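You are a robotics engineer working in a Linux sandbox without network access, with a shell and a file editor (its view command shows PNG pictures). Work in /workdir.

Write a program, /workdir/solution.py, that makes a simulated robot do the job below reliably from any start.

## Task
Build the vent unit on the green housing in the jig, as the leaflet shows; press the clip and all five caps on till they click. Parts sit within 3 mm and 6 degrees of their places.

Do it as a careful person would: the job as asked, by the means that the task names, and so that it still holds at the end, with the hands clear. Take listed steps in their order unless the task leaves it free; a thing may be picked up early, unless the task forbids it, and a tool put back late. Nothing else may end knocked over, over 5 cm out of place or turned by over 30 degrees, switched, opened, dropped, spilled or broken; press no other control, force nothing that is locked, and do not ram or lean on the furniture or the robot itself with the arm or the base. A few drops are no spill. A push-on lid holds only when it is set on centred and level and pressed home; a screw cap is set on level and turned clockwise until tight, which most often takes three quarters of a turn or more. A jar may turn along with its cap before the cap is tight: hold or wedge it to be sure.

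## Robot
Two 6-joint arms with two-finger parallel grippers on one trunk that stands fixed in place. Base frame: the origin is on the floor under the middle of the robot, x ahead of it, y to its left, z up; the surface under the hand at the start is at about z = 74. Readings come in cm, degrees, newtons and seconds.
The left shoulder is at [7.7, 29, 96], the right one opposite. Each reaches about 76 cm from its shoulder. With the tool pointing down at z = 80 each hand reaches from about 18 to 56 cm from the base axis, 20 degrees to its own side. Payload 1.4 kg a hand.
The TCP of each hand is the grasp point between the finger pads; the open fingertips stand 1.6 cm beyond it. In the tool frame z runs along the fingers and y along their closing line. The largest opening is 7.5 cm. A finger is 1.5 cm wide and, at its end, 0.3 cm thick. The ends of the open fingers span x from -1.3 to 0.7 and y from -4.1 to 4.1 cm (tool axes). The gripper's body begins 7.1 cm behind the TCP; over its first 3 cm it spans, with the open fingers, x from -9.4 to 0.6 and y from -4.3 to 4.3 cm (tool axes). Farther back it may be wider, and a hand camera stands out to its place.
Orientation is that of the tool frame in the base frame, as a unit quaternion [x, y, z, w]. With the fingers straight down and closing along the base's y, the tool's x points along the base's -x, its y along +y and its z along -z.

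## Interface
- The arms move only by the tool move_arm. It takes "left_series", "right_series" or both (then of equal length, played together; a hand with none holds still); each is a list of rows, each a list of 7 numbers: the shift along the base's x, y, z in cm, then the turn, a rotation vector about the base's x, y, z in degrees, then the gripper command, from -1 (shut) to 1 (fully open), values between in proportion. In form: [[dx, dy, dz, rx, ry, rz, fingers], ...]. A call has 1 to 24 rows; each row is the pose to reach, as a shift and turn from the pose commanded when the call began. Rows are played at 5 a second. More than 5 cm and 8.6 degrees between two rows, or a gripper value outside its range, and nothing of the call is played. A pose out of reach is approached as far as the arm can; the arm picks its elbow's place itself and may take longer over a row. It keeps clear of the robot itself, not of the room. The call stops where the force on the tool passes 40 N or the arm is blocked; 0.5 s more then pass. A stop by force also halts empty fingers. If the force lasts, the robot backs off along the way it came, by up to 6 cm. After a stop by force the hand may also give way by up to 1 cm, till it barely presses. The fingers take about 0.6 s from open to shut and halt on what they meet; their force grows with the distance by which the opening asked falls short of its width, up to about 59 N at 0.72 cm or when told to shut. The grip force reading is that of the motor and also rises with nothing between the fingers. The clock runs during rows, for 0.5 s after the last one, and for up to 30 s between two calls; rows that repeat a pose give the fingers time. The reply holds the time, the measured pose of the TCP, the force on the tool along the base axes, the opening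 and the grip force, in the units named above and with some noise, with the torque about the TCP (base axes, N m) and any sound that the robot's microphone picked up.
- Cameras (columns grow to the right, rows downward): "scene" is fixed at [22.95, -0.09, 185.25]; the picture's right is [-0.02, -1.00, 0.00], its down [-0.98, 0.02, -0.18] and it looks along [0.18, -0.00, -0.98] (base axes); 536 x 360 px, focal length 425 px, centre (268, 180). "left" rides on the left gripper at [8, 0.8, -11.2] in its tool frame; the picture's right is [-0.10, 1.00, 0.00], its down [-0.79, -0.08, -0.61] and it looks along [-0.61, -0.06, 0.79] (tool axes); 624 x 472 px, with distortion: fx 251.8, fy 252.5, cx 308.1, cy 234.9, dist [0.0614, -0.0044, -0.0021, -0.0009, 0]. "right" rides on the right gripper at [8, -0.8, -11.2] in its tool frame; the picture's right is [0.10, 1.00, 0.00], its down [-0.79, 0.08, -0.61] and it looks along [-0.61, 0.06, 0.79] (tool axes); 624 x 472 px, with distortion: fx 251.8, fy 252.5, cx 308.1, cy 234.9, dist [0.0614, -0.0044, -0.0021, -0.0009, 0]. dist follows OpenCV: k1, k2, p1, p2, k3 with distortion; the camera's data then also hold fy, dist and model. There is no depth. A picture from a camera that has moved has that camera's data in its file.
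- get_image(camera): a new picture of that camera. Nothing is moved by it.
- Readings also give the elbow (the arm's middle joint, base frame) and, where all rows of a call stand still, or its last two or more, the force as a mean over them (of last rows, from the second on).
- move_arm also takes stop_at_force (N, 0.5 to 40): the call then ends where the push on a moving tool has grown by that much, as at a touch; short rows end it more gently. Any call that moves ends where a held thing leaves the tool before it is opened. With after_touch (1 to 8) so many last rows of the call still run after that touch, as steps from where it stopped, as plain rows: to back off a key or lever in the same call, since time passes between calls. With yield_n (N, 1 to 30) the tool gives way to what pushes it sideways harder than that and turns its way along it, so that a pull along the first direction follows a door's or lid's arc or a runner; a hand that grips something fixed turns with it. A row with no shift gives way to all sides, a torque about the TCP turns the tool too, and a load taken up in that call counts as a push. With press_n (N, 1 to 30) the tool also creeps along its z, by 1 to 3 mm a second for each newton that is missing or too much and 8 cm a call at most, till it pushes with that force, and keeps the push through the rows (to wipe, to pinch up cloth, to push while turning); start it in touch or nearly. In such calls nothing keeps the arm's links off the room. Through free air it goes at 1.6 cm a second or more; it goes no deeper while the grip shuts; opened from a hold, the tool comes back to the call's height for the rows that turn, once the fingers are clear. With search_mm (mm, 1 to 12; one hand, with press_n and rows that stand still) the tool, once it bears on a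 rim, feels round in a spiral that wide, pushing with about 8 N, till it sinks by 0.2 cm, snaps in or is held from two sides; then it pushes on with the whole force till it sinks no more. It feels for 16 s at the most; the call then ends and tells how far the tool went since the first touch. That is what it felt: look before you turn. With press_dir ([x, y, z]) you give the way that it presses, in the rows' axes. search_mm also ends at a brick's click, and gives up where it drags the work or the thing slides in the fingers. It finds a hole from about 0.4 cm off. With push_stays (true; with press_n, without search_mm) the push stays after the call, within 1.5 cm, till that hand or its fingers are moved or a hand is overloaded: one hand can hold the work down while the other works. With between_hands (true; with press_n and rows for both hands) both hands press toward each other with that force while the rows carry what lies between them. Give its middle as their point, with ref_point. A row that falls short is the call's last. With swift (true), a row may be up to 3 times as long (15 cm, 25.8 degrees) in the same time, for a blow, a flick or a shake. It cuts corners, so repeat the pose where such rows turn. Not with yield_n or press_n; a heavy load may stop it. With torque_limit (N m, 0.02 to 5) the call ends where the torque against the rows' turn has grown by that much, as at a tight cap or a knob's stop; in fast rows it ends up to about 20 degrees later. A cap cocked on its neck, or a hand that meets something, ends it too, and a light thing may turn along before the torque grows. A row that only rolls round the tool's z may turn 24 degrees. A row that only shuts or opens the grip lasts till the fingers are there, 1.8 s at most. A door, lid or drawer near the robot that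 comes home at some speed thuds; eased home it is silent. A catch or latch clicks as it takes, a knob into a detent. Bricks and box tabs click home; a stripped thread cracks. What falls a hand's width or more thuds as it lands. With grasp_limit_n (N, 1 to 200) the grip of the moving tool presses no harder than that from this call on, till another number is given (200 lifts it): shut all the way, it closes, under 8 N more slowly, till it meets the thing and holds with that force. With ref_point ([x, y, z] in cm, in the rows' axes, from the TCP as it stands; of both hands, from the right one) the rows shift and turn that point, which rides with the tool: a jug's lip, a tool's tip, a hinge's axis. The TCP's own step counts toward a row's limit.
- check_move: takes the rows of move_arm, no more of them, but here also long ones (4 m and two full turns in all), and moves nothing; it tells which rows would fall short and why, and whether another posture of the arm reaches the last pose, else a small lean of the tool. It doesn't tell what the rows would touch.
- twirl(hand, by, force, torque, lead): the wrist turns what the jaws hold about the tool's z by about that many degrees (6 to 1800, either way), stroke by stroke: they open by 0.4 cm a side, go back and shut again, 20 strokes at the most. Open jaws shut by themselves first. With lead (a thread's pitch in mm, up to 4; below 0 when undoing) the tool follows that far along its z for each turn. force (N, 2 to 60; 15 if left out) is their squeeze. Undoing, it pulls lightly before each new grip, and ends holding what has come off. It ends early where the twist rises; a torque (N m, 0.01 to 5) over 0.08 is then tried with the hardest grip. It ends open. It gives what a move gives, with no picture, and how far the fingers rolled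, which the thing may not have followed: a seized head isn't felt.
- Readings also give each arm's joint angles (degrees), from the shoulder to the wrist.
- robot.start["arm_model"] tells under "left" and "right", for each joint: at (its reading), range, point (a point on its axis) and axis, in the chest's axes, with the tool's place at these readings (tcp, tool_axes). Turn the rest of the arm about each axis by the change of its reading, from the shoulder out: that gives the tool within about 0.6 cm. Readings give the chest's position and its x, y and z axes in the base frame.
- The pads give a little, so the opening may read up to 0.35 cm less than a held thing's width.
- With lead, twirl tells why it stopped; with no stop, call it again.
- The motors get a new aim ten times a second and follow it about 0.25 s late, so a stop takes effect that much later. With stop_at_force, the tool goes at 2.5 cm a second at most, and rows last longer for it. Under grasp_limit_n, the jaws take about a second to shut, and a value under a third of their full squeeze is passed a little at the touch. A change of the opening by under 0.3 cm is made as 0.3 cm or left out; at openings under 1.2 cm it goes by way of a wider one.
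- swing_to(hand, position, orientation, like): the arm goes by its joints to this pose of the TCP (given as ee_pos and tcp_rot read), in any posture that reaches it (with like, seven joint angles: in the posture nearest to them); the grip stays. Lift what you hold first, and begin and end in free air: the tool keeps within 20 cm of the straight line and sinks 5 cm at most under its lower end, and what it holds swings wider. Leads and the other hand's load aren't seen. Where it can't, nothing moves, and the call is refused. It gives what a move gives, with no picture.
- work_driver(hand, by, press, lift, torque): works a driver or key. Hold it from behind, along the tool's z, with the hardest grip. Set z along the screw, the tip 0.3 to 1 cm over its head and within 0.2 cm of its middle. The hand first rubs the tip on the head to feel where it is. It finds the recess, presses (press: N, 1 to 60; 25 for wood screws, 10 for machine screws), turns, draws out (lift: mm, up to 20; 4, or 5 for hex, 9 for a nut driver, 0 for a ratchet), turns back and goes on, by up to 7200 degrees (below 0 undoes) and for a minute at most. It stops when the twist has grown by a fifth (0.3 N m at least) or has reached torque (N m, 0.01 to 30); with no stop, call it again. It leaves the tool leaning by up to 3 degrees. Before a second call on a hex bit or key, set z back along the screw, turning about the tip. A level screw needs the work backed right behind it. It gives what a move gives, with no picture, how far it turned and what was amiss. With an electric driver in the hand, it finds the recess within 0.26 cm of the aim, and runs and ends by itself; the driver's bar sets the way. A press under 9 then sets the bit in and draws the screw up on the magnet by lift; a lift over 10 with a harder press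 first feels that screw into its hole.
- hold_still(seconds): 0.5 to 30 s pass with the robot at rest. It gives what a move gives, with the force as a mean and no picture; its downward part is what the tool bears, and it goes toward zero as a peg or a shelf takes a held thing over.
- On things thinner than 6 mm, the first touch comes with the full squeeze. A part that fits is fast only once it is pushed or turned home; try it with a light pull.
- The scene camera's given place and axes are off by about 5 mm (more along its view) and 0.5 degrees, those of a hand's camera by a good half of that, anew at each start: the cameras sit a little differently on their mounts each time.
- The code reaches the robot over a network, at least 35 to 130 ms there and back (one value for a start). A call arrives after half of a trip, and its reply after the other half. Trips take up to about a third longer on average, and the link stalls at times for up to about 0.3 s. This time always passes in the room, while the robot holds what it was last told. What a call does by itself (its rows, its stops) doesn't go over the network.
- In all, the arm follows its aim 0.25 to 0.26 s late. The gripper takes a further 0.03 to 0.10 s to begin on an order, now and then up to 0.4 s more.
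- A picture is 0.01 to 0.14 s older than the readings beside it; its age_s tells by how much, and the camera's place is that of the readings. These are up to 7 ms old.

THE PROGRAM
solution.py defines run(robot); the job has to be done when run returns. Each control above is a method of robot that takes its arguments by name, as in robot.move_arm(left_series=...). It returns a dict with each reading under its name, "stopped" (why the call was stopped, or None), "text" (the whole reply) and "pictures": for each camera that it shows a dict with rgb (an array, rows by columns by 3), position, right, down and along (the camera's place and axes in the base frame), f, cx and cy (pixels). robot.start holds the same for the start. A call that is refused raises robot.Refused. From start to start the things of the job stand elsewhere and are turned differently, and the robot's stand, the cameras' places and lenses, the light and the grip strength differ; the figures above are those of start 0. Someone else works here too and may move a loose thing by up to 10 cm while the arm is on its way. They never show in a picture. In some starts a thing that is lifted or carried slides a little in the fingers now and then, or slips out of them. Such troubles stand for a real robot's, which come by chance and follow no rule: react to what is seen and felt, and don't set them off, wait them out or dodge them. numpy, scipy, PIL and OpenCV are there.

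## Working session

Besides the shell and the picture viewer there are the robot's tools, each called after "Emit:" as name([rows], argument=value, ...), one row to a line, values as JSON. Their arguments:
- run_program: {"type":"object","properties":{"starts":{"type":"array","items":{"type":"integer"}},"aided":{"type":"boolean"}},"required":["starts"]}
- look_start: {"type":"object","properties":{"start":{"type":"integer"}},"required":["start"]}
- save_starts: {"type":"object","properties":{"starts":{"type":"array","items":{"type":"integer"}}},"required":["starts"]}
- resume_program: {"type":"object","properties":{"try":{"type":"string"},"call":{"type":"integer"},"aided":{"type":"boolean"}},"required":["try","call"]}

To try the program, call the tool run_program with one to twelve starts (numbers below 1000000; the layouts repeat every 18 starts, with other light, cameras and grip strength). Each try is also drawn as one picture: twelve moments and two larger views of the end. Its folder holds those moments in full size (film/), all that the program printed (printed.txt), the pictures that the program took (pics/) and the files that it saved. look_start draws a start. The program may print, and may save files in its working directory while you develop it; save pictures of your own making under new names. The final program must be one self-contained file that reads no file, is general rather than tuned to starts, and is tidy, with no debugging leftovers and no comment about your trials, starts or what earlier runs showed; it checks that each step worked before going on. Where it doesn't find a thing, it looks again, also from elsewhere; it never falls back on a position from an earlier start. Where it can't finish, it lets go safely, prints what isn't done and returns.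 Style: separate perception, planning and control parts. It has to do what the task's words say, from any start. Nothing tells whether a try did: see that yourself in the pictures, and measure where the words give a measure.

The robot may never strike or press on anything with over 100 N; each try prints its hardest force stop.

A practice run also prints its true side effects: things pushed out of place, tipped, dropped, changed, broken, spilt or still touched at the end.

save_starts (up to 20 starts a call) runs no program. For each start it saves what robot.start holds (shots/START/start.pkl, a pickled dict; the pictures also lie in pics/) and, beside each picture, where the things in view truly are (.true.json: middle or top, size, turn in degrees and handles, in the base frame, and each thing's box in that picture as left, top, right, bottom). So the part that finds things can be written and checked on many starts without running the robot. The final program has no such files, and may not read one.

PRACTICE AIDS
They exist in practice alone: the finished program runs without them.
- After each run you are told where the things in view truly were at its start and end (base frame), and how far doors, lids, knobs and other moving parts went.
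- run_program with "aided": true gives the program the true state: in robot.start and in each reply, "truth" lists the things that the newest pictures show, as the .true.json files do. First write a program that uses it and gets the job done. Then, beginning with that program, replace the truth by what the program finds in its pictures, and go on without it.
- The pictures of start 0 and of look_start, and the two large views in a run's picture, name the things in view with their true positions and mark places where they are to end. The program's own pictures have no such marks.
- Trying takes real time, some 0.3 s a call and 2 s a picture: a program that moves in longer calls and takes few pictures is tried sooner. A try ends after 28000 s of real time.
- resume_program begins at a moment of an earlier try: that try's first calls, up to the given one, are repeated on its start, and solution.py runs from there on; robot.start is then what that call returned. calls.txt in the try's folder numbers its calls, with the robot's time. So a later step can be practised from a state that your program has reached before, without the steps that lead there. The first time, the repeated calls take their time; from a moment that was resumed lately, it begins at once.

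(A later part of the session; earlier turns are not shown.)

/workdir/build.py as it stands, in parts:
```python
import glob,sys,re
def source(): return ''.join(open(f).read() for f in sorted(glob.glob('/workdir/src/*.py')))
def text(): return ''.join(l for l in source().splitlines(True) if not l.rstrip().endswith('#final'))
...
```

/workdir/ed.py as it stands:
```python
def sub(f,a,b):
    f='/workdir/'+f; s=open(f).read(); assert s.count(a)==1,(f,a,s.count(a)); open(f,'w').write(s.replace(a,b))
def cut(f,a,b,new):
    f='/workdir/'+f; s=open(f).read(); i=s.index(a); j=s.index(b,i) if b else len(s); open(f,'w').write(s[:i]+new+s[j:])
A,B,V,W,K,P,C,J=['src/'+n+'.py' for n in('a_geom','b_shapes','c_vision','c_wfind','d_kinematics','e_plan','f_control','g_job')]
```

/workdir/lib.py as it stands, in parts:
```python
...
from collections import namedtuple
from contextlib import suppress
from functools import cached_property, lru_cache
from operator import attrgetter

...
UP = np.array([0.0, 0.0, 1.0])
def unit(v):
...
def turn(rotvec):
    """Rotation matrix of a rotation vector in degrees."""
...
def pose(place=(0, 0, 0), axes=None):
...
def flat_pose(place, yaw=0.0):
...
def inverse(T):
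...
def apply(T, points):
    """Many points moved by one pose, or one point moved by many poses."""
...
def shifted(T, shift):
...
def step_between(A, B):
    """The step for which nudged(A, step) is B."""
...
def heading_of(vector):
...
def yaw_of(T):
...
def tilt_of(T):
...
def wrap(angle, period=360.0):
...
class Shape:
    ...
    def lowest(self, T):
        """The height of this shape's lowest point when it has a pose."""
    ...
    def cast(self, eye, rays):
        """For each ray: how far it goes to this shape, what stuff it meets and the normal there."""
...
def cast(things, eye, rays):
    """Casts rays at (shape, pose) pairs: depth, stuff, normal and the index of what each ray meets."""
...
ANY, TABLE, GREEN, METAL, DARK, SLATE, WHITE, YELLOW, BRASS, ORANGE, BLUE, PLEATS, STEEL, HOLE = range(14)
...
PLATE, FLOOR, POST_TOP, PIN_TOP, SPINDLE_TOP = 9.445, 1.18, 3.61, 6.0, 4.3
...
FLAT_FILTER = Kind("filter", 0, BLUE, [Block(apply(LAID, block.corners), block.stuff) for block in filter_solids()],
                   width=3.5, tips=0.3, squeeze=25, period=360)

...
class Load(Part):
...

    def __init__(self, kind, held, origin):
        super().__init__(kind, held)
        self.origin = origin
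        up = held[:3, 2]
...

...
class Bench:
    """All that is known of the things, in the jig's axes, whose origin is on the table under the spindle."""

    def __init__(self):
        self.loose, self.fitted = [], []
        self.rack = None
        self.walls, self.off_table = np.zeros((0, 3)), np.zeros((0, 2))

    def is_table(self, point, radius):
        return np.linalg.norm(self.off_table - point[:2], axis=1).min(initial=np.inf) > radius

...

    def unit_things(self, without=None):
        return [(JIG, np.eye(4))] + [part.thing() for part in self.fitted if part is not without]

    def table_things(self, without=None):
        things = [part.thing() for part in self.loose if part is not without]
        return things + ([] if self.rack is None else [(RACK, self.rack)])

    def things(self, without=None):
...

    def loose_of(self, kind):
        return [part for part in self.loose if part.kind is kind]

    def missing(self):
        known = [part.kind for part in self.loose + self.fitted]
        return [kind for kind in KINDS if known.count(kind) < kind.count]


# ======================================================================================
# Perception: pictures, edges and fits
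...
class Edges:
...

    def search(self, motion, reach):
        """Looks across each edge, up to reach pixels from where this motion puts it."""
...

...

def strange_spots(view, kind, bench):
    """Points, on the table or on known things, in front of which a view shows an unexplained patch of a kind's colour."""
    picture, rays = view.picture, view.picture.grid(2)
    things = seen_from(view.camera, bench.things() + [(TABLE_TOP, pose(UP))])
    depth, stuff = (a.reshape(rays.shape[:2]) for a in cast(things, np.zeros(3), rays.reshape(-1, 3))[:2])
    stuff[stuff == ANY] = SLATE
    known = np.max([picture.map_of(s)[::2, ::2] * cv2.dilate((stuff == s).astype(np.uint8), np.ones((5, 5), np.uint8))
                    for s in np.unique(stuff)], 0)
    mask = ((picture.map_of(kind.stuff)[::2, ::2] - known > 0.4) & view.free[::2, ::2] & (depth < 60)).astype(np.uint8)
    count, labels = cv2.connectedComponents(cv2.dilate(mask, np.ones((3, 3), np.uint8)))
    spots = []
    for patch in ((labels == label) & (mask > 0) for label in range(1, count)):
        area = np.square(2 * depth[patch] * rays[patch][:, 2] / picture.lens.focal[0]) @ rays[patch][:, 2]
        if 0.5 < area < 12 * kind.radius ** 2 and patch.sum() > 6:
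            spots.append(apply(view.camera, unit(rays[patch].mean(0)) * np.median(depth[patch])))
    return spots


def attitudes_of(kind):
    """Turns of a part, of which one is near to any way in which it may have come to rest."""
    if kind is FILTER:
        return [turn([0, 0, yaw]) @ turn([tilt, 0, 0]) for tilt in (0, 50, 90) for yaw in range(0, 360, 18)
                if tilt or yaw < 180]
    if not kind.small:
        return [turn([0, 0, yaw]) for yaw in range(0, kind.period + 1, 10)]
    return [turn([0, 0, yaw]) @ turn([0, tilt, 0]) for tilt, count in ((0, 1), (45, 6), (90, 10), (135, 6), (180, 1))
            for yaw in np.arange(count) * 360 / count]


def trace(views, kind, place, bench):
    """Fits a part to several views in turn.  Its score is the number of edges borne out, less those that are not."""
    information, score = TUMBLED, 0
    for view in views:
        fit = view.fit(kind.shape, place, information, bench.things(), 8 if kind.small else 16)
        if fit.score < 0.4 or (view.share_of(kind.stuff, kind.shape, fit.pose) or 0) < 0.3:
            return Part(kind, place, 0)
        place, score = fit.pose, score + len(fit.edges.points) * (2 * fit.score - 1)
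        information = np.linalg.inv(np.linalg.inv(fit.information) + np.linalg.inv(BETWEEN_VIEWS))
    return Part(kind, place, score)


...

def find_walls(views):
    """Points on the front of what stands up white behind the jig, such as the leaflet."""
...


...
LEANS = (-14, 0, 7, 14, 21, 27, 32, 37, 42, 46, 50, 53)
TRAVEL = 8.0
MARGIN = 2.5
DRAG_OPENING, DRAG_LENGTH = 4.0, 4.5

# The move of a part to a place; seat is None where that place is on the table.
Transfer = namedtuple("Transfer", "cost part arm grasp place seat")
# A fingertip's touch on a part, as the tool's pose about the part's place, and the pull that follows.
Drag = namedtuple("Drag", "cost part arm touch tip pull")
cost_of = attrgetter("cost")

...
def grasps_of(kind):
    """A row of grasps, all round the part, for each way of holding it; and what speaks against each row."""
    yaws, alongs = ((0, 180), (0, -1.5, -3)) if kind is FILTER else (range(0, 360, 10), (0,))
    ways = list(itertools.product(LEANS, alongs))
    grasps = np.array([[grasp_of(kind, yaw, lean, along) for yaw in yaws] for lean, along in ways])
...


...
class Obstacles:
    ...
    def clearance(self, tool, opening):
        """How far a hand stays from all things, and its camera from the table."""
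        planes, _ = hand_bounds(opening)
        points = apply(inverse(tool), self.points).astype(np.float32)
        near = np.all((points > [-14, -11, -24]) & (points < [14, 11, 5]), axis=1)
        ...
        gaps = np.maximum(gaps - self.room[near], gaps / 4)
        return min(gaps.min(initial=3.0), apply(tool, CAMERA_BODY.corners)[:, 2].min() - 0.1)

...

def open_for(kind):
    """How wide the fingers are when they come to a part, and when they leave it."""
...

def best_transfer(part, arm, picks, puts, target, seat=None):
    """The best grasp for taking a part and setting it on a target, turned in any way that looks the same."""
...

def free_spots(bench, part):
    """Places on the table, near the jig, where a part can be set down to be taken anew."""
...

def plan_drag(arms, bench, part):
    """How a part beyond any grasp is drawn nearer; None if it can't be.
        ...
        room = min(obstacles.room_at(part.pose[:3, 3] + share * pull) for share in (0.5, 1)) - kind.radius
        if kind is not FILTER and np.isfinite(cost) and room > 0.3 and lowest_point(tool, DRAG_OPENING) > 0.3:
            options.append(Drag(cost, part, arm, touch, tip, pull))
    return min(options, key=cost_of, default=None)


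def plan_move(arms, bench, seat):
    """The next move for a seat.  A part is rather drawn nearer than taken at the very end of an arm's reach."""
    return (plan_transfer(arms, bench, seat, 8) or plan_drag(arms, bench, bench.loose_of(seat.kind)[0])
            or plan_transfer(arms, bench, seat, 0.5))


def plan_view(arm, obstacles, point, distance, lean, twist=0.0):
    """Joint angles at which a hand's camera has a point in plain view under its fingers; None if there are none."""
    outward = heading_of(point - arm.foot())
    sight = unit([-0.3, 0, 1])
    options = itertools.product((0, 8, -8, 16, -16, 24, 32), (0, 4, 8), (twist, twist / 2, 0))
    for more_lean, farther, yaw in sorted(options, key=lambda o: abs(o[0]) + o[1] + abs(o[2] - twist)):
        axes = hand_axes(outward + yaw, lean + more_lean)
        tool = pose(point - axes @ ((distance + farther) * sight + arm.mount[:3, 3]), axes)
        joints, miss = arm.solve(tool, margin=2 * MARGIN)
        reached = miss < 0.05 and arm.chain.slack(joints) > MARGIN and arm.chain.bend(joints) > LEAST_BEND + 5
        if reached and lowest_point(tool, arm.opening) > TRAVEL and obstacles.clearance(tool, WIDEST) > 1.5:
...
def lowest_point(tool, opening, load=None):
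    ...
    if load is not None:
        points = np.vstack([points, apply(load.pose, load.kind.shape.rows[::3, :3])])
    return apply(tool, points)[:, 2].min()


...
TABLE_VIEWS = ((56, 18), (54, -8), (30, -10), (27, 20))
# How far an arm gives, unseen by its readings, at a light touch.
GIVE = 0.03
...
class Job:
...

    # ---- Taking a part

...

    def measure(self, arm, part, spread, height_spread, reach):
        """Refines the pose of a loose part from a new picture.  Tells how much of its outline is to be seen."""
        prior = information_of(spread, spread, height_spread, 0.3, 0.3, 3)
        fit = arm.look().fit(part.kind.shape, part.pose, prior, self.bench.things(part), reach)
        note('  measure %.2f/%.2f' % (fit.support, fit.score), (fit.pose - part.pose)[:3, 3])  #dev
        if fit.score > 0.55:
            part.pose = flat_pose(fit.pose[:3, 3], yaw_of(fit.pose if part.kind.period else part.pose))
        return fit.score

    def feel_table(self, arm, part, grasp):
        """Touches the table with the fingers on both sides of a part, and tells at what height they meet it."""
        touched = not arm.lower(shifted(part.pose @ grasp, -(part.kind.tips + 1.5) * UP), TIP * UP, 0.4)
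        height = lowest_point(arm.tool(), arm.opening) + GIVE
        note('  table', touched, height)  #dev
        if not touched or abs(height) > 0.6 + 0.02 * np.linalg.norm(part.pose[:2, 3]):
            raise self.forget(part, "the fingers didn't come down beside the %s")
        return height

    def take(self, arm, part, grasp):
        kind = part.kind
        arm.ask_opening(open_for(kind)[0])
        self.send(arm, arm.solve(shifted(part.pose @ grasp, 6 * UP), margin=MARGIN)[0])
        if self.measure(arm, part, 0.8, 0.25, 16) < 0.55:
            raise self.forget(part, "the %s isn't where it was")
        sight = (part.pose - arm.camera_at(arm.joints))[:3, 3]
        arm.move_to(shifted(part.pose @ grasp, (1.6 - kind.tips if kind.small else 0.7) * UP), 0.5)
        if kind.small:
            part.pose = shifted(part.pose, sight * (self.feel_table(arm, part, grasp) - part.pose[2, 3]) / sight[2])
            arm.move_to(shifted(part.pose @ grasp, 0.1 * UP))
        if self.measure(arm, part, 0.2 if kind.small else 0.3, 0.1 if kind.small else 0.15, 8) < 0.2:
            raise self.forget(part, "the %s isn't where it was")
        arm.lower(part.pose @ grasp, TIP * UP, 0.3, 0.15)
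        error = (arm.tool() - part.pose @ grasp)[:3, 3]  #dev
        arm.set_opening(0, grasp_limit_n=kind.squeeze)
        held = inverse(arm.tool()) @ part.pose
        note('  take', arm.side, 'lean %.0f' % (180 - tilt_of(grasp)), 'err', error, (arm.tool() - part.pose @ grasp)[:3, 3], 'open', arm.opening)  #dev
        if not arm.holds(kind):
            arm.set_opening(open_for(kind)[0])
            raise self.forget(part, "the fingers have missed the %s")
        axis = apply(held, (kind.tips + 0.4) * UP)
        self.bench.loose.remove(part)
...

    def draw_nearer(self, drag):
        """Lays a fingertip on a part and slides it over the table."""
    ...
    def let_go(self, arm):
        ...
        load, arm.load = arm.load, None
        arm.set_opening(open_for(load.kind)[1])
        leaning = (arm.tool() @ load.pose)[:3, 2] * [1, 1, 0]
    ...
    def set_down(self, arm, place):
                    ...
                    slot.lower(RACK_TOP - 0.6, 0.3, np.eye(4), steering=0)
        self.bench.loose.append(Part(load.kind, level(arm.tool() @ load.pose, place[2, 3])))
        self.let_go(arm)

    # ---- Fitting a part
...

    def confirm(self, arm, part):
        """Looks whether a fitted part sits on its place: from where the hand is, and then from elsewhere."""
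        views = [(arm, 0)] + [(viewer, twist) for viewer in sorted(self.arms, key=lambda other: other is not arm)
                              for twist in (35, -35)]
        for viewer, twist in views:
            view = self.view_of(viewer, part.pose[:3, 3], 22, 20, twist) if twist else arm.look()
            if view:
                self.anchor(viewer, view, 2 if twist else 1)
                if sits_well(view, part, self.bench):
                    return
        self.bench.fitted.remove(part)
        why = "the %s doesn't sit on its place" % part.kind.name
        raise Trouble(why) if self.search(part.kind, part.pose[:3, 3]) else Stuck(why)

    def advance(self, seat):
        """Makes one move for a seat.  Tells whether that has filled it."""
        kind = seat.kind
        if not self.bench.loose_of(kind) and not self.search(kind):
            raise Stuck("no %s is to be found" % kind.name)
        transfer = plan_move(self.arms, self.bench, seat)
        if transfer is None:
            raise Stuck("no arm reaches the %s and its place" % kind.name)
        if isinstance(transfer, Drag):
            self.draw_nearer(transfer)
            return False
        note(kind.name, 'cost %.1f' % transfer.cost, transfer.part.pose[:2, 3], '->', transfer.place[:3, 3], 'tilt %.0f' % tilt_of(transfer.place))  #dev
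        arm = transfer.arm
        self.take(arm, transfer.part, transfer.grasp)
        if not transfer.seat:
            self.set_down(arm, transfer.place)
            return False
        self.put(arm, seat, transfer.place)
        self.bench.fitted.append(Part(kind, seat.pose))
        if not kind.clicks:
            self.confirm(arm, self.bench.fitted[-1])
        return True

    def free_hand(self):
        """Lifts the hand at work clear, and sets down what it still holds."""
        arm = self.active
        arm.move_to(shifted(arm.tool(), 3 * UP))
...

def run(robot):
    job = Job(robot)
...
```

```bash
cd /workdir && cat > e5.py <<'EOF'
from ed import *
sub(A,"from contextlib import suppress\n","from contextlib import suppress\nfrom copy import copy\n")
sub(B,"width=3.5, tips=0.3, squeeze=25, period=360)","width=3.5, tips=0.6, squeeze=25, period=180)")
sub(B,"""    def __init__(self, kind, held, origin):
        super().__init__(kind, held)
""","""    def __init__(self, part, held, origin):
        super().__init__(part.kind, held, fallen=part.fallen)
""")
sub(B,'''    """All that is known of the things, in the jig's axes, whose origin is on the table under the spindle."""

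    def __init__(self):
        self.loose, self.fitted = [], []
''','''    """All that is known of the things, in the jig's axes, whose origin is on the table under the spindle.

    lost holds points near which a part has to be looked for, and hands the shapes of hands that are in the way.
    """

    def __init__(self):
        self.loose, self.fitted, self.lost, self.hands = [], [], [], []
''')
sub(B,"        return things + ([] if self.rack is None else [(RACK, self.rack)])\n","        return things + self.hands + ([] if self.rack is None else [(RACK, self.rack)])\n")
cut(B,"    def loose_of(",None,'''    def loose_of(self, kind):
        return [part for part in self.loose if part.kind.name == kind.name]

    def missing(self):
        known = [part.kind.name for part in self.loose + self.fitted]
        return [kind for kind in KINDS if known.count(kind.name) < kind.count]


''')
cut(W,"def strange_spots(","def find_walls",'''def strange_spots(view, kind, bench):
    """The middles of patches that have a kind's colours, where no known thing accounts for them."""
    picture, rays = view.picture, view.picture.grid(2)
    things = seen_from(view.camera, bench.things() + [(TABLE_TOP, pose(UP))])
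    depth, stuff = (a.reshape(rays.shape[:2]) for a in cast(things, np.zeros(3), rays.reshape(-1, 3))[:2])
    stuff[stuff == ANY] = SLATE
    known = np.max([picture.map_of(s)[::2, ::2] * cv2.dilate((stuff == s).astype(np.uint8), np.ones((5, 5), np.uint8))
                    for s in np.unique(stuff)], 0)
    main, other = ((picture.map_of(s)[::2, ::2] - known > 0.4) & view.free[::2, ::2] & (depth < 60)
                   for s in (kind.stuff, PLEATS if kind is FILTER else kind.stuff))
    count, labels = cv2.connectedComponents(cv2.dilate((main | other).astype(np.uint8), np.ones((3, 3), np.uint8)))
    spots = []
    for patch in ((labels == label) & (main | other) for label in range(1, count)):
        area = np.square(2 * depth[patch] / picture.lens.focal[0]) @ rays[patch][:, 2] ** 3
        if 0.5 < area < 12 * kind.radius ** 2 and (patch & main).sum() > 6:
            middle = cv2.minAreaRect(2 * np.argwhere(patch)[:, ::-1].astype(np.float32))[0]
            ground = np.median(apply(view.camera, rays[patch] * depth[patch][:, None])[:, 2])
            spots.append(view.point_at(middle, ground + min(kind.height / 2, 0.8)))
    return spots


def attitudes_of(kind):
    """Turns of a part, of which one is near to any way in which it may have come to rest."""
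    if kind is FILTER:
        return [turn([0, 0, yaw]) @ turn([tilt, 0, 0]) for tilt in (0, 50, 90, 130) for yaw in range(0, 180, 18)]
    if not kind.small:
        return [turn([0, 0, yaw]) for yaw in range(0, kind.period + 1, 10)]
    return [turn([0, 0, yaw]) @ turn([0, tilt, 0]) for tilt, count in ((0, 1), (45, 6), (90, 10), (135, 6), (180, 1))
            for yaw in np.arange(count) * 360 / count]


def trace(views, kind, place, bench):
    """Fits a part to several views in turn.  Its score is the number of edges borne out, less those that are not."""
    information, score = TUMBLED, 0
    for view in views:
        fit = view.fit(kind.shape, place, information, bench.things(), 8 if kind.small else 16)
        if fit.score > 0.5 and (view.share_of(kind.stuff, kind.shape, fit.pose) or 0) > 0.25:
            place, score = fit.pose, score + len(fit.edges.points) * (2 * fit.score - 1)
            information = np.linalg.inv(np.linalg.inv(fit.information) + np.linalg.inv(BETWEEN_VIEWS))
    return Part(kind, place, score, fallen=True)


def find_fallen(views, kind, middle, bench):
    """A part that is new, in any attitude, whose middle is near this point; None if these views don't show one."""
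    best = max((trace(views, kind, pose(middle, axes) @ pose(-kind.middle), bench) for axes in attitudes_of(kind)),
               key=attrgetter("score"))
    known = any(np.linalg.norm(part.middle() - best.middle()) < 1.1 for part in bench.loose + bench.fitted
                if part.kind is kind)
    return best if best.score > 14 * len(views) and not known else None


def settled(part, bench):
    """What a part that has been found in any attitude comes down to: it may stand in its place after all."""
    kind, place = part.kind, part.pose
    if kind in (FILTER, DAMPER) and tilt_of(place) > 90:
        place = place @ pose(kind.height * UP, turn([180, 0, 0]))
    if kind is FILTER and tilt_of(place) > 45:
        return Part(FLAT_FILTER, place @ flat_pose([0, 0, 0], 180 * (place[2, 1] > 0)) @ inverse(LAID), fallen=True)
    if kind is FILTER:
        slots = [] if bench.rack is None else filter_places(bench.rack)
        slots = [slot for slot in slots if np.linalg.norm((slot - place)[:3, 3]) < 0.9 and tilt_of(place) < 10]
        return Part(kind, slots[0]) if slots else Part(kind, place, fallen=True)
    if bench.is_on_table(part):
        place = shifted(place, -kind.shape.lowest(place) * UP)
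        if tilt_of(place) < (25 if kind.small else 3):
            return Part(kind, level(pose(apply(place, kind.middle), place[:3, :3]), 0))
    return Part(kind, place, fallen=True)


''')
sub(B,'''    def unit_things(self''','''    def is_on_table(self, part):
        return self.is_open_table(part.middle()) and part.kind.shape.lowest(part.pose) < 0.6

    def unit_things(self''')

# ---- planning
sub(P,"""TRAVEL = 8.0
""","""# To turn a fallen part over, a hand leans as far as the table lets it, either way.
WIDE_LEANS = (-33, -27, -21) + LEANS
TRAVEL = 8.0
""")
sub(P,'''cost_of = attrgetter("cost")''','''# The two transfers by which one hand holds a filter up, and the other takes it on to its seat.
Handover = namedtuple("Handover", "cost first second")
cost_of = attrgetter("cost")''')
sub(P,"""    yaws, alongs = ((0, 180), (0, -1.5, -3)) if kind is FILTER else (range(0, 360, 10), (0,))
""","""    alongs = {FILTER: (0, -1.5, -3), FLAT_FILTER: (0, -1.5, 1.5, -3, 3)}.get(kind, (0,))
    yaws = (0, 180) if kind.period == 180 else range(0, 360, 10)
""")
sub(P,'''        """How far a hand stays from all things, and its camera from the table."""
        planes, _ = hand_bounds(opening)
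''','''        """How far a hand stays from all things, and all but its fingertips from the table."""
        planes, corners = hand_bounds(opening)
''')
sub(P,"apply(tool, CAMERA_BODY.corners)[:, 2].min() - 0.1)","apply(tool, corners[corners[:, 2] < -4])[:, 2].min() - 0.1)")
cut(P,"def open_for(","def best_transfer",'''def open_for(part):
    """How wide the fingers are when they come to a part."""
    return part.kind.width + (1.3 if part.fallen else 2.0)


def open_after(kind):
    """How wide the fingers are when they leave a part."""
    return kind.width + 0.9


def pick_efforts(arm, part, obstacles, spare_bend=0.5):
    return effort(arm, part.pose @ grasps_of(part.kind)[0], obstacles, open_for(part), spare_bend)


def put_efforts(arm, kind, place, obstacles):
    return effort(arm, place @ grasps_of(kind)[0], obstacles, open_after(kind))


''')
cut(P,"def free_spots(","def plan_drag",'''def free_spots(arms, bench, part):
    """A few places on the table, near the jig and handy for both arms, where a part can be set down."""
    obstacles, radius = Obstacles(bench, part), part.kind.radius
    spots = [np.array([x, y, 0.0]) for x in range(-18, 7, 3) for y in range(-24, 25, 3)]
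    spots = [spot for spot in spots if obstacles.room_at(spot) > radius + 2.8 and bench.is_table(spot, radius + 1.5)]
    spots.sort(key=lambda spot: sum(np.square(spot - arm.foot())[:2].sum() for arm in arms))
    return [pose(spot) for spot in spots[:18:3]]


def resting_place(arms, bench, part):
    """Where a part that has been taken can be put back."""
    if not part.fallen or part.kind is FLAT_FILTER:
        return part.pose
    if part.kind is not FILTER:
        return [*free_spots(arms, bench, part), level(part.pose, part.pose[2, 3])][0] @ pose(axes=part.pose[:3, :3])
    slots = [slot for slot in filter_places(bench.rack)
             if all(other is part or gap_between(slot, other.pose) > 2 for other in bench.loose)]
    return slots[0] @ flat_pose([0, 0, 0], 180 * (slots[0][:3, 0] @ part.pose[:3, 0] < 0))


def seat_efforts(arms, seat, obstacles):
    """For each arm and each approach to a seat: the arm, its efforts and the pose at which it lets go."""
    return [(arm, put_efforts(arm, seat.kind, target, obstacles) + drawback, target)
            for arm in arms for target, drawback in approaches_to(seat)]


def best_to_seat(part, picks, puts, seat):
    return min((best_transfer(part, arm, picks[arm], *put, seat) for arm, *put in puts), key=cost_of)


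def feasible(options):
    """The cheapest of these moves; None if none can be made."""
    return min((option for option in options if np.isfinite(option.cost)), key=cost_of, default=None)


def plan_transfer(arms, bench, seat, parts, spare_bend=0.5):
    """One of these parts goes to a seat, or else to a spot from where that is easier; None if none can."""
    around = {part: Obstacles(bench, part) for part in parts}
    picks = {part: {arm: pick_efforts(arm, part, around[part], spare_bend) for arm in arms} for part in parts}
    puts = seat_efforts(arms, seat, around[parts[0]])
    best = min((best_to_seat(part, picks[part], puts, seat) for part in parts), key=cost_of)
    limit = best.cost - 1.5
    if best.cost > 5.5 and seat.kind is not FILTER:
        part = min(parts, key=lambda part: min(costs.min() for costs in picks[part].values()))
        for spot in free_spots(arms, bench, part):
            there = {arm: pick_efforts(arm, Part(part.kind, spot), around[part], spare_bend) for arm in arms}
            first = min((best_transfer(part, arm, picks[part][arm], there[arm], spot) for arm in arms), key=cost_of)
            cost = 0.3 * first.cost + best_to_seat(part, there, puts, seat).cost
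            if cost < limit:
                best, limit = first, cost
    return feasible([best])


def landing_costs(kind, axes):
    """What speaks against letting go of a round part whose axis points these ways; it falls to the nearest rest."""
    tilts = np.degrees(np.arccos(np.clip(np.abs(axes[..., 2]) if kind is DAMPER else axes[..., 2], -1, 1)))
    rest, off = (tilts / 90).round(), np.abs(wrap(tilts, 90))
    return np.where(off < np.where(rest == 1, 16, 30), 30 * rest + (off / 10) ** 2, np.inf)


def plan_righting(arms, bench, part):
    """A fallen round part is taken across its axis, and set down on the table as near to upright as can be."""
    kind, obstacles, axis = part.kind, Obstacles(bench, part), part.pose[:3, 2]
    grasps = np.array([[grasp_of(kind, yaw, lean) for yaw in range(0, 360, 15)] for lean in WIDE_LEANS])
    grip = apply(part.pose, max(kind.height / 2, kind.tips + 0.2) * UP)
    under = flat_pose(grip - (kind.tips + 0.2 + 0.35 * np.linalg.norm(axis[:2])) * UP, heading_of(axis))
    held = axis @ (under @ grasps)[..., :3, :3]
    landings = landing_costs(kind, np.einsum("pij,lyj->lypi", grasps[:, 0, :3, :3], held))
    options = []
    for arm in arms:
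        picks = effort(arm, under @ grasps, obstacles, open_for(part))
        picks = np.where(np.abs(held[..., 1]) < 0.15, picks + (held[..., 1] / 0.1) ** 2, np.inf)
        for spot in free_spots(arms, bench, part) if np.isfinite(picks.min()) else []:
            puts = effort(arm, shifted(spot, 0.2 * UP) @ grasps, obstacles, open_after(kind))
            costs = picks[..., None] + puts.min(1) + landings
            lean, yaw, last_lean = np.unravel_index(costs.argmin(), costs.shape)
            grasp = inverse(part.pose) @ under @ grasps[lean, yaw]
            place = spot @ grasps[last_lean, puts[last_lean].argmin()] @ inverse(grasp)
            options.append(Transfer(costs.min(), part, arm, grasp, shifted(place, -kind.shape.lowest(place) * UP), None))
    return feasible(options)


def plan_handover(arms, bench, seat, part):
    """A filter that lies flat is taken by the edges of one end and held up, for the other hand to take by its faces."""
    obstacles, options = Obstacles(bench, part), []
    for giver, taker in (arms, arms[::-1]):
        picks = pick_efforts(giver, part, obstacles)
        puts = seat_efforts([taker], seat, obstacles) if np.isfinite(picks.min()) else []
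        across = (taker.foot() - giver.foot()) * [1, 1, 0]
        forward = np.cross(across, UP) * np.sign(across[1])
        for share, ahead in MEETING_POINTS if puts else []:
            point = giver.foot() * [1, 1, 0] + share * across + ahead * unit(forward) + MEETING_HEIGHT * UP
            shown = Part(FILTER, flat_pose(point, heading_of(point - giver.foot()) - 90), fallen=True)
            flat = shown.pose @ inverse(LAID)
            ends = grasps_of(FLAT_FILTER)[0][..., 0, 3] * np.sign(flat[:3, 0] @ (point - taker.foot()))
            holds = np.where(ends > 2.2, put_efforts(giver, FLAT_FILTER, flat, obstacles), np.inf)
            first = best_transfer(part, giver, picks, holds, flat)
            meeting = copy(bench)
            meeting.hands = [(hand_shape(FLAT_FILTER.width), first.place @ first.grasp)]
            second = best_to_seat(shown, {taker: pick_efforts(taker, shown, Obstacles(meeting, part))}, puts, seat)
            options.append(Handover(first.cost + second.cost, first, second))
    return feasible(options)


def plan_relaying(arms, bench, part):
    """A filter that lies flat is laid down elsewhere, where both hands can take it well."""
    obstacles, options = Obstacles(bench, part), []
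    picks = {arm: pick_efforts(arm, part, obstacles) for arm in arms}
    for spot in free_spots(arms, bench, part):
        there = {arm: pick_efforts(arm, Part(part.kind, spot), obstacles) for arm in arms}
        later = sum(min(costs.min(), 20) for costs in there.values())
        options += [best_transfer(part, arm, picks[arm] + later, there[arm], spot) for arm in arms]
    return feasible(options)


''')
sub(P,"DRAG_OPENING, DRAG_LENGTH = 4.0, 4.5\n","""DRAG_OPENING, DRAG_LENGTH = 4.0, 4.5
# Where two hands may meet: the share of the way from the giver's foot to the taker's, and how far ahead.
MEETING_POINTS, MEETING_HEIGHT = ((0.5, 35), (0.62, 30), (0.4, 40)), 15.0
""")
sub(P,"""        if kind is not FILTER and np.isfinite(cost) and room > 0.3 and lowest_point(tool, DRAG_OPENING) > 0.3:
            options.append(Drag(cost, part, arm, touch, tip, pull))
    return min(options, key=cost_of, default=None)
""","""        if kind is not FILTER and room > 0.3 and lowest_point(tool, DRAG_OPENING) > 0.3:
            options.append(Drag(cost, part, arm, touch, tip, pull))
    return feasible(options)
""")
cut(P,"def plan_move(","def plan_view",'''def plan_move(arms, bench, seat):
    """The next move for a seat.

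    A fallen part comes first.  A part is rather drawn nearer than taken at the very end of an arm's reach.
    """
    parts = bench.loose_of(seat.kind)
    fallen = next((part for part in parts if part.fallen), None)
    if fallen is None:
        return (plan_transfer(arms, bench, seat, parts, 8) or plan_drag(arms, bench, parts[0])
                or plan_transfer(arms, bench, seat, parts))
    if fallen.kind is FLAT_FILTER:
        return plan_handover(arms, bench, seat, fallen) or plan_relaying(arms, bench, fallen)
    return plan_transfer(arms, bench, seat, [fallen]) if fallen.kind.period else plan_righting(arms, bench, fallen)


''')
sub(P,'''        points = np.vstack([points, apply(load.pose, load.kind.shape.rows[::3, :3])])
    return apply(tool, points)[:, 2].min()
''','''        points = np.vstack([points, apply(load.pose, load.kind.shape.rows[::3, :3])])
    return apply(tool, points)[:, 2].min()
''')

# ---- job
cut(J,"    def search(","    # ---- Taking a part",'''    def close_view(self, arm, point, distance, lean, twist=0.0):
        """A view of a point; near the jig, its camera is corrected by that."""
        view = self.view_of(arm, point, distance, lean, twist)
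        if view and np.linalg.norm(point[:2]) < 17:
            self.anchor(arm, view, 2)
        return view

    def inspect(self, guess):
        """Looks at a part from both sides to tell how it lies.  None if it can't be made out."""
        middle = guess.middle()
        arm = min(self.arms, key=lambda arm: np.linalg.norm(middle - arm.foot()) - 12 * (arm is self.active))
        views = list(filter(None, (self.close_view(arm, middle, 20, lean, twist) for lean, twist in INSPECTIONS)))
        part = find_fallen(views, guess.kind, middle, self.bench) if views else None
        note('  inspect', middle, len(views), part and ('score %.0f' % part.score, part.middle(), part.pose[:3, 2]))  #dev
        return part and settled(part, self.bench)

    def sightings(self, view, kind, point):
        """Parts of a kind, not known before, that a view leads to: first those that stand, then the fallen ones."""
        if self.bench.rack is None:
            self.take_stock([view])
        for guess in merge_sightings(find_parts(view, kind, self.bench), self.bench.loose + self.bench.fitted):
            yield self.inspect(guess) or guess
        spots = sorted(strange_spots(view, kind, self.bench), key=lambda spot: np.linalg.norm(spot - point))
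        for guess in filter(None, (find_fallen([view], kind, spot, self.bench) for spot in spots[:6])):
            yield self.inspect(guess)

    def search(self, kind, point=None):
        """Looks for one more part of a kind: round a point, then all over the table, and then from nearer by."""
        spots = [spot for distance in (38, 27) for arm in self.arms for spot in self.table_spots(arm, distance)]
        if point is None:
            point = np.zeros(3)
        else:
            spots[:0] = [(self.active, point * [1, 1, 0], *view) for view in SEARCHES]
        for view in filter(None, (self.close_view(*spot) for spot in spots)):
            for part in filter(None, self.sightings(view, kind, point)):
                note('  found', part.kind.name, part.fallen, part.middle(), 'tilt %.0f' % tilt_of(part.pose))  #dev
                self.bench.loose.append(part)
                return

''')
sub(J,"""# How far an arm gives""","""# Views round the point where a part was lost: distance, lean and twist.  Leans and twists for a close look at it.
SEARCHES = ((30, 0, 0), (40, 15, 0), (24, -15, 40), (24, -15, -40))
INSPECTIONS = ((10, 40), (-10, 0), (10, -40))
# How far an arm gives""")
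cut(J,"    def measure(","    def draw_nearer",'''    def measure(self, arm, part, spread, height_spread, reach):
        """Refines the pose of a loose part from a new picture.  Tells how much of its outline is to be seen."""
        view, tilt_spread = arm.look(), 2.0 if part.fallen else 0.3
        if not self.bench.is_on_table(part) and np.linalg.norm(part.middle()) < PLATE + 4:
            self.anchor(arm, view, 1)
        axes = block_diag(part.pose[:3, :3], part.pose[:3, :3])
        prior = axes.T @ information_of(spread, spread, height_spread, tilt_spread, tilt_spread, 3) @ axes
        fit = view.fit(part.kind.shape, part.pose, prior, self.bench.things(part), reach)
        note('  measure %.2f/%.2f' % (fit.support, fit.score), (fit.pose - part.pose)[:3, 3], step_between(part.pose, fit.pose)[3:])  #dev
        if fit.score > 0.55 and part.fallen:
            part.pose = fit.pose
        elif fit.score > 0.55:
            part.pose = flat_pose(fit.pose[:3, 3], yaw_of(fit.pose if part.kind.period else part.pose))
        return fit.score

    def feel_table(self, arm, part, grasp):
        """Touches the table with the fingers on both sides of a part, and tells at what height they meet it."""
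        tool = part.pose @ grasp
        touched = not arm.lower(shifted(tool, -(lowest_point(tool, arm.opening) + 1.5) * UP), TIP * UP, 0.4)
        height = lowest_point(arm.tool(), arm.opening) + GIVE
        note('  table', touched, height)  #dev
        if not touched or abs(height) > 0.6 + 0.02 * np.linalg.norm(part.pose[:2, 3]):
            raise self.forget(part, "the fingers didn't come down beside the %s")
        return height

    def come_to(self, arm, part, grasp):
        """Brings the open fingers round a part.  How far off a small part is, is told by feeling for the table."""
        kind = part.kind
        arm.ask_opening(open_for(part))
        self.send(arm, arm.solve(shifted(part.pose @ grasp, 6 * UP), margin=MARGIN)[0])
        if self.measure(arm, part, 0.8, 0.25, 16) < 0.55:
            raise self.forget(part, "the %s isn't where it was")
        sight = (part.pose - arm.camera_at(arm.joints))[:3, 3]
        tips = lowest_point(part.pose @ grasp, arm.opening) - kind.shape.lowest(part.pose)
        arm.move_to(shifted(part.pose @ grasp, (1.6 - tips if kind.small else 0.7) * UP), 0.5)
        if kind.small and self.bench.is_on_table(part):
            rise = self.feel_table(arm, part, grasp) - kind.shape.lowest(part.pose)
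            part.pose = shifted(part.pose, sight * rise / sight[2])
            arm.move_to(shifted(part.pose @ grasp, 0.1 * UP))
        if self.measure(arm, part, 0.2 if kind.small else 0.3, 0.1 if kind.small else 0.15, 8) < 0.2:
            raise self.forget(part, "the %s isn't where it was")
        arm.lower(part.pose @ pose(-0.7 * (kind is FLAT_FILTER) * UP) @ grasp, TIP * UP, 0.3, 0.15)

    def take(self, transfer):
        arm, part, kind = transfer.arm, transfer.part, transfer.part.kind
        origin = resting_place(self.arms, self.bench, part)
        self.come_to(arm, part, transfer.grasp)
        error = (arm.tool() - part.pose @ transfer.grasp)[:3, 3]  #dev
        arm.set_opening(0, grasp_limit_n=kind.squeeze)
        held = inverse(arm.tool()) @ part.pose
        note('  take', arm.side, 'lean %.0f' % (180 - tilt_of(transfer.grasp)), 'err', error, (arm.tool() - part.pose @ transfer.grasp)[:3, 3], 'open', arm.opening)  #dev
        if not arm.holds(kind):
            arm.set_opening(open_for(part))
            raise self.forget(part, "the fingers have missed the %s")
        axis = apply(held, (kind.tips + 0.4) * UP)
        self.bench.loose.remove(part)
        arm.load = Load(part, shifted(held, [0, -axis[1], 0]), origin if part.fallen else part.pose)

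    def hand_over(self, first, second):
        """One hand holds up a filter that lay flat, and lets go once the other has taken it."""
        giver, shown = first.arm, second.part
        self.take(first)
        self.send(giver, giver.solve(first.place @ inverse(giver.load.pose), margin=1)[0])
        shown.pose = giver.tool() @ giver.load.pose @ inverse(first.place) @ shown.pose
        self.bench.loose.append(shown)
        self.bench.hands, self.active = [(hand_shape(giver.opening), giver.tool())], second.arm
        try:
            self.take(second)
        except Lost as lost:
            raise Trouble(str(lost)) from None
        finally:
            self.bench.hands = []
            self.bench.loose = [part for part in self.bench.loose if part is not shown]
        giver.load = None
        giver.set_opening(open_after(FLAT_FILTER))
        giver.move_to(giver.tool() @ pose(-4 * UP))
        self.park(giver)

''')
s=open('/workdir/'+J).read()
s=s.replace("arm.set_opening(open_for(load.kind)[1])","arm.set_opening(open_after(load.kind))")
open('/workdir/'+J,'w').write(s)
sub(J,"""        self.bench.loose.append(Part(load.kind, level(arm.tool() @ load.pose, place[2, 3])))
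        self.let_go(arm)
""","""        if load.fallen:
            self.bench.lost.append(place[:3, 3])
        else:
            self.bench.loose.append(Part(load.kind, level(arm.tool() @ load.pose, place[2, 3])))
        self.let_go(arm)
""")
cut(J,"    def confirm(","def run(robot)",'''    def confirm(self, arm, part):
        """Looks whether a fitted part sits on its place: from where the hand is, and then from elsewhere."""
        views = [(arm, 0)] + [(viewer, twist) for viewer in sorted(self.arms, key=lambda other: other is not arm)
                              for twist in (35, -35)]
        for viewer, twist in views:
            view = self.view_of(viewer, part.pose[:3, 3], 22, 20, twist) if twist else arm.look()
            if view:
                self.anchor(viewer, view, 2 if twist else 1)
                if sits_well(view, part, self.bench):
                    return
        self.bench.fitted.remove(part)
        raise Lost("the %s doesn't sit on its place" % part.kind.name, part.pose[:3, 3])

    def next_move(self, seat):
        kind = seat.kind
        while self.bench.lost:
            self.search(kind, self.bench.lost.pop())
        if not self.bench.loose_of(kind):
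            self.search(kind)
        if not self.bench.loose_of(kind):
            raise Stuck("no %s is to be found" % kind.name)
        move = plan_move(self.arms, self.bench, seat)
        if move is None:
            raise Stuck("no arm can take the %s to its place" % kind.name)
        return move

    def advance(self, seat):
        """Makes one move for a seat.  Tells whether that has filled it."""
        move = self.next_move(seat)
        if isinstance(move, Drag):
            self.draw_nearer(move)
            return False
        for t in move[1:] if isinstance(move, Handover) else [move]: note(seat.kind.name, 'cost %.1f' % t.cost, t.part.pose[:2, 3], '->', t.place[:3, 3], 'tilt %.0f' % tilt_of(t.place))  #dev
        if isinstance(move, Handover):
            self.hand_over(move.first, move.second)
            move = move.second
        else:
            self.take(move)
        if not move.seat:
            self.set_down(move.arm, move.place)
            return False
        self.put(move.arm, seat, move.place)
        self.bench.fitted.append(Part(seat.kind, seat.pose))
        if not seat.kind.clicks:
            self.confirm(move.arm, self.bench.fitted[-1])
        return True

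    def free_hands(self):
        """Lifts the hand at work clear, and sets down what a hand still holds."""
        self.active.move_to(shifted(self.active.tool(), 3 * UP))
        for arm in self.arms:
            if arm.load:
                self.set_down(arm, arm.load.origin)

    def fill(self, seat):
        """Brings a part to a seat, and begins anew where a step doesn't work."""
        troubled = False
        for _ in range(12):
            try:
                if troubled:
                    self.free_hands()
                troubled = False
                if self.advance(seat):
                    return
            except Trouble as trouble:
                print("Beginning this step anew:", trouble)
                note('  TROUBLE', trouble)  #dev
                troubled = True
                if isinstance(trouble, Lost):
                    self.bench.lost.append(trouble.point)
        raise Stuck("the %s can't be fitted" % seat.kind.name)

    def withdraw(self):
        """Leaves the work with empty hands, well clear of it."""
        with suppress(Trouble, self.robot.Refused):
            if any(arm.load for arm in self.arms):
                self.free_hands()
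        with suppress(Trouble, self.robot.Refused):
            if self.active is not None:
                self.park(self.active)


''')
EOF
python3 e5.py && python3 build.py && grep -n "open_for" src/*.py | cut -c1-140 && sed -i 's/for s in sorted(spots,key=lambda s:np.linalg.norm((s-d\[.point.\])\[:2\]))\[:4\]/for s in sorted(spots,key=lambda s:np.linalg.norm((s-d["point"])[:2]))[:2]/' t53.py && python3 t53.py 035 filter "corner cap" | cut -c1-120
```

```text
src/e_plan.py:109:def open_for(part):
src/e_plan.py:120:    return effort(arm, part.pose @ grasps_of(part.kind)[0], obstacles, open_for(part), spare_bend)
src/e_plan.py:262:        picks = effort(arm, under @ grasps, obstacles, open_for(part))
src/g_job.py:186:        arm.ask_opening(open_for(part))
src/g_job.py:210:            arm.set_opening(open_for(part))
filter [5.7 0.2 6. ] 5 spots 0.5s
    [4.7 1.6 2. ] 1 score 92 err [-0.2   0.03  0.15] tilt 71 (104) yaw 108 (-73) 2.3s
    [4.7 1.6 2. ] 3 score 296 err [0.04 0.03 0.01] tilt 75 (104) yaw 107 (-73) 6.8s
    [ 5.1 18.8  1.9] 1 none 1.7s
filter [ 8.3 17.4  7.5] 3 spots 0.4s
    [ 7.9 19.1  1.9] 1 none 2.0s
    [ 7.5 23.9  1.9] 1 score 61 err [-0.25  0.38 -0.86] tilt 10 (0) yaw 2 (0) 2.1s
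    [ 7.5 23.9  1.9] 3 score 212 err [-0.11  0.11  0.05] tilt 0 (0) yaw -0 (0) 6.0s
filter [0.1 6.3 6. ] 5 spots 0.4s
    [1.1 9.5 0.8] 1 score 91 err [-0.42  0.18  0.38] tilt 79 (83) yaw 36 (37) 2.1s
    [1.1 9.5 0.8] 3 score 322 err [-0.13  0.13  0.01] tilt 76 (83) yaw 36 (37) 6.5s
    [4.3 1.2 2. ] 1 score 107 err [ 0.12 -0.17 -0.33] tilt 69 (104) yaw 107 (-73) 1.9s
    [4.3 1.2 2. ] 3 score 270 err [ 0.07 -0.01 -0.11] tilt 74 (104) yaw 107 (-73) 6.1s
filter [ 4.3 15.2  8. ] 4 spots 0.4s
    [ 5.  16.8  0.8] 1 score 141 err [0.02 0.   0.07] tilt 67 (113) yaw 148 (-32) 2.0s
    [ 5.  16.8  0.8] 3 score 436 err [-0.03  0.05  0.08] tilt 67 (113) yaw 148 (-32) 6.1s
    [0.3 9.3 1.6] 1 score 121 err [-0.03  0.06 -0.18] tilt 75 (83) yaw 37 (37) 2.3s
    [0.3 9.3 1.6] 3 score 300 err [-0.1  0.1 -0.1] tilt 78 (83) yaw 37 (37) 6.8s
corner cap [ -2.3 -25.1   8.5] 4 spots 0.3s
    [ -4.4 -26.8   0.7] 1 score 33 err [-0.07  0.07 -0.11] tilt 2 (0) yaw -0 (-20) 0.5s
    [ -4.4 -26.8   0.7] 3 score 88 err [-0.01  0.08  0.01] tilt 3 (0) yaw -11 (-20) 1.3s
    [ 21.2 -25.4   0.7] 1 score 27 err [26.05  1.29  0.5 ] tilt 71 (0) yaw -138 (-20) 0.5s
    [ 21.2 -25.4   0.7] 3 none 1.1s
corner cap [4.2 4.2 8.3] 6 spots 0.3s
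    [-0.4  2.   3.1] 1 score 70 err [-0.08  0.03  0.01] tilt 50 (52) yaw 167 (134) 0.6s
    [-0.4  2.   3.1] 3 score 164 err [-0.07  0.01 -0.01] tilt 50 (52) yaw 166 (134) 1.7s
    [-1.3  6.2  1.8] 1 none 0.5s
corner cap [  1.  -22.3   8.3] 5 spots 0.3s
    [ -4.3 -26.8   0.7] 1 score 31 err [-0.07  0.05 -0.04] tilt 0 (0) yaw 0 (-20) 0.5s
    [ -4.3 -26.8   0.7] 3 score 100 err [ 0.15 -0.19 -0.61] tilt 5 (0) yaw -128 (-20) 1.4s
    [  1.1 -33.4   0.7] 1 score 46 err [ 0.06 -0.09 -0.13] tilt 2 (0) yaw -2 (28) 0.5s
    [  1.1 -33.4   0.7] 3 score 102 err [ 0.04 -0.08 -0.07] tilt 2 (0) yaw -13 (28) 1.3s
corner cap [-2.  -7.3  8.6] 6 spots 0.3s
    [  1.5 -13.4   0.7] 1 score 67 err [ 0.14 -0.02 -0.21] tilt 177 (180) yaw 175 (-83) 0.5s
    [  1.5 -13.4   0.7] 3 score 188 err [-0.01 -0.03 -0.15] tilt 179 (180) yaw 177 (-83) 1.4s
    [1.  1.9 3.1] 1 none 0.6s
```

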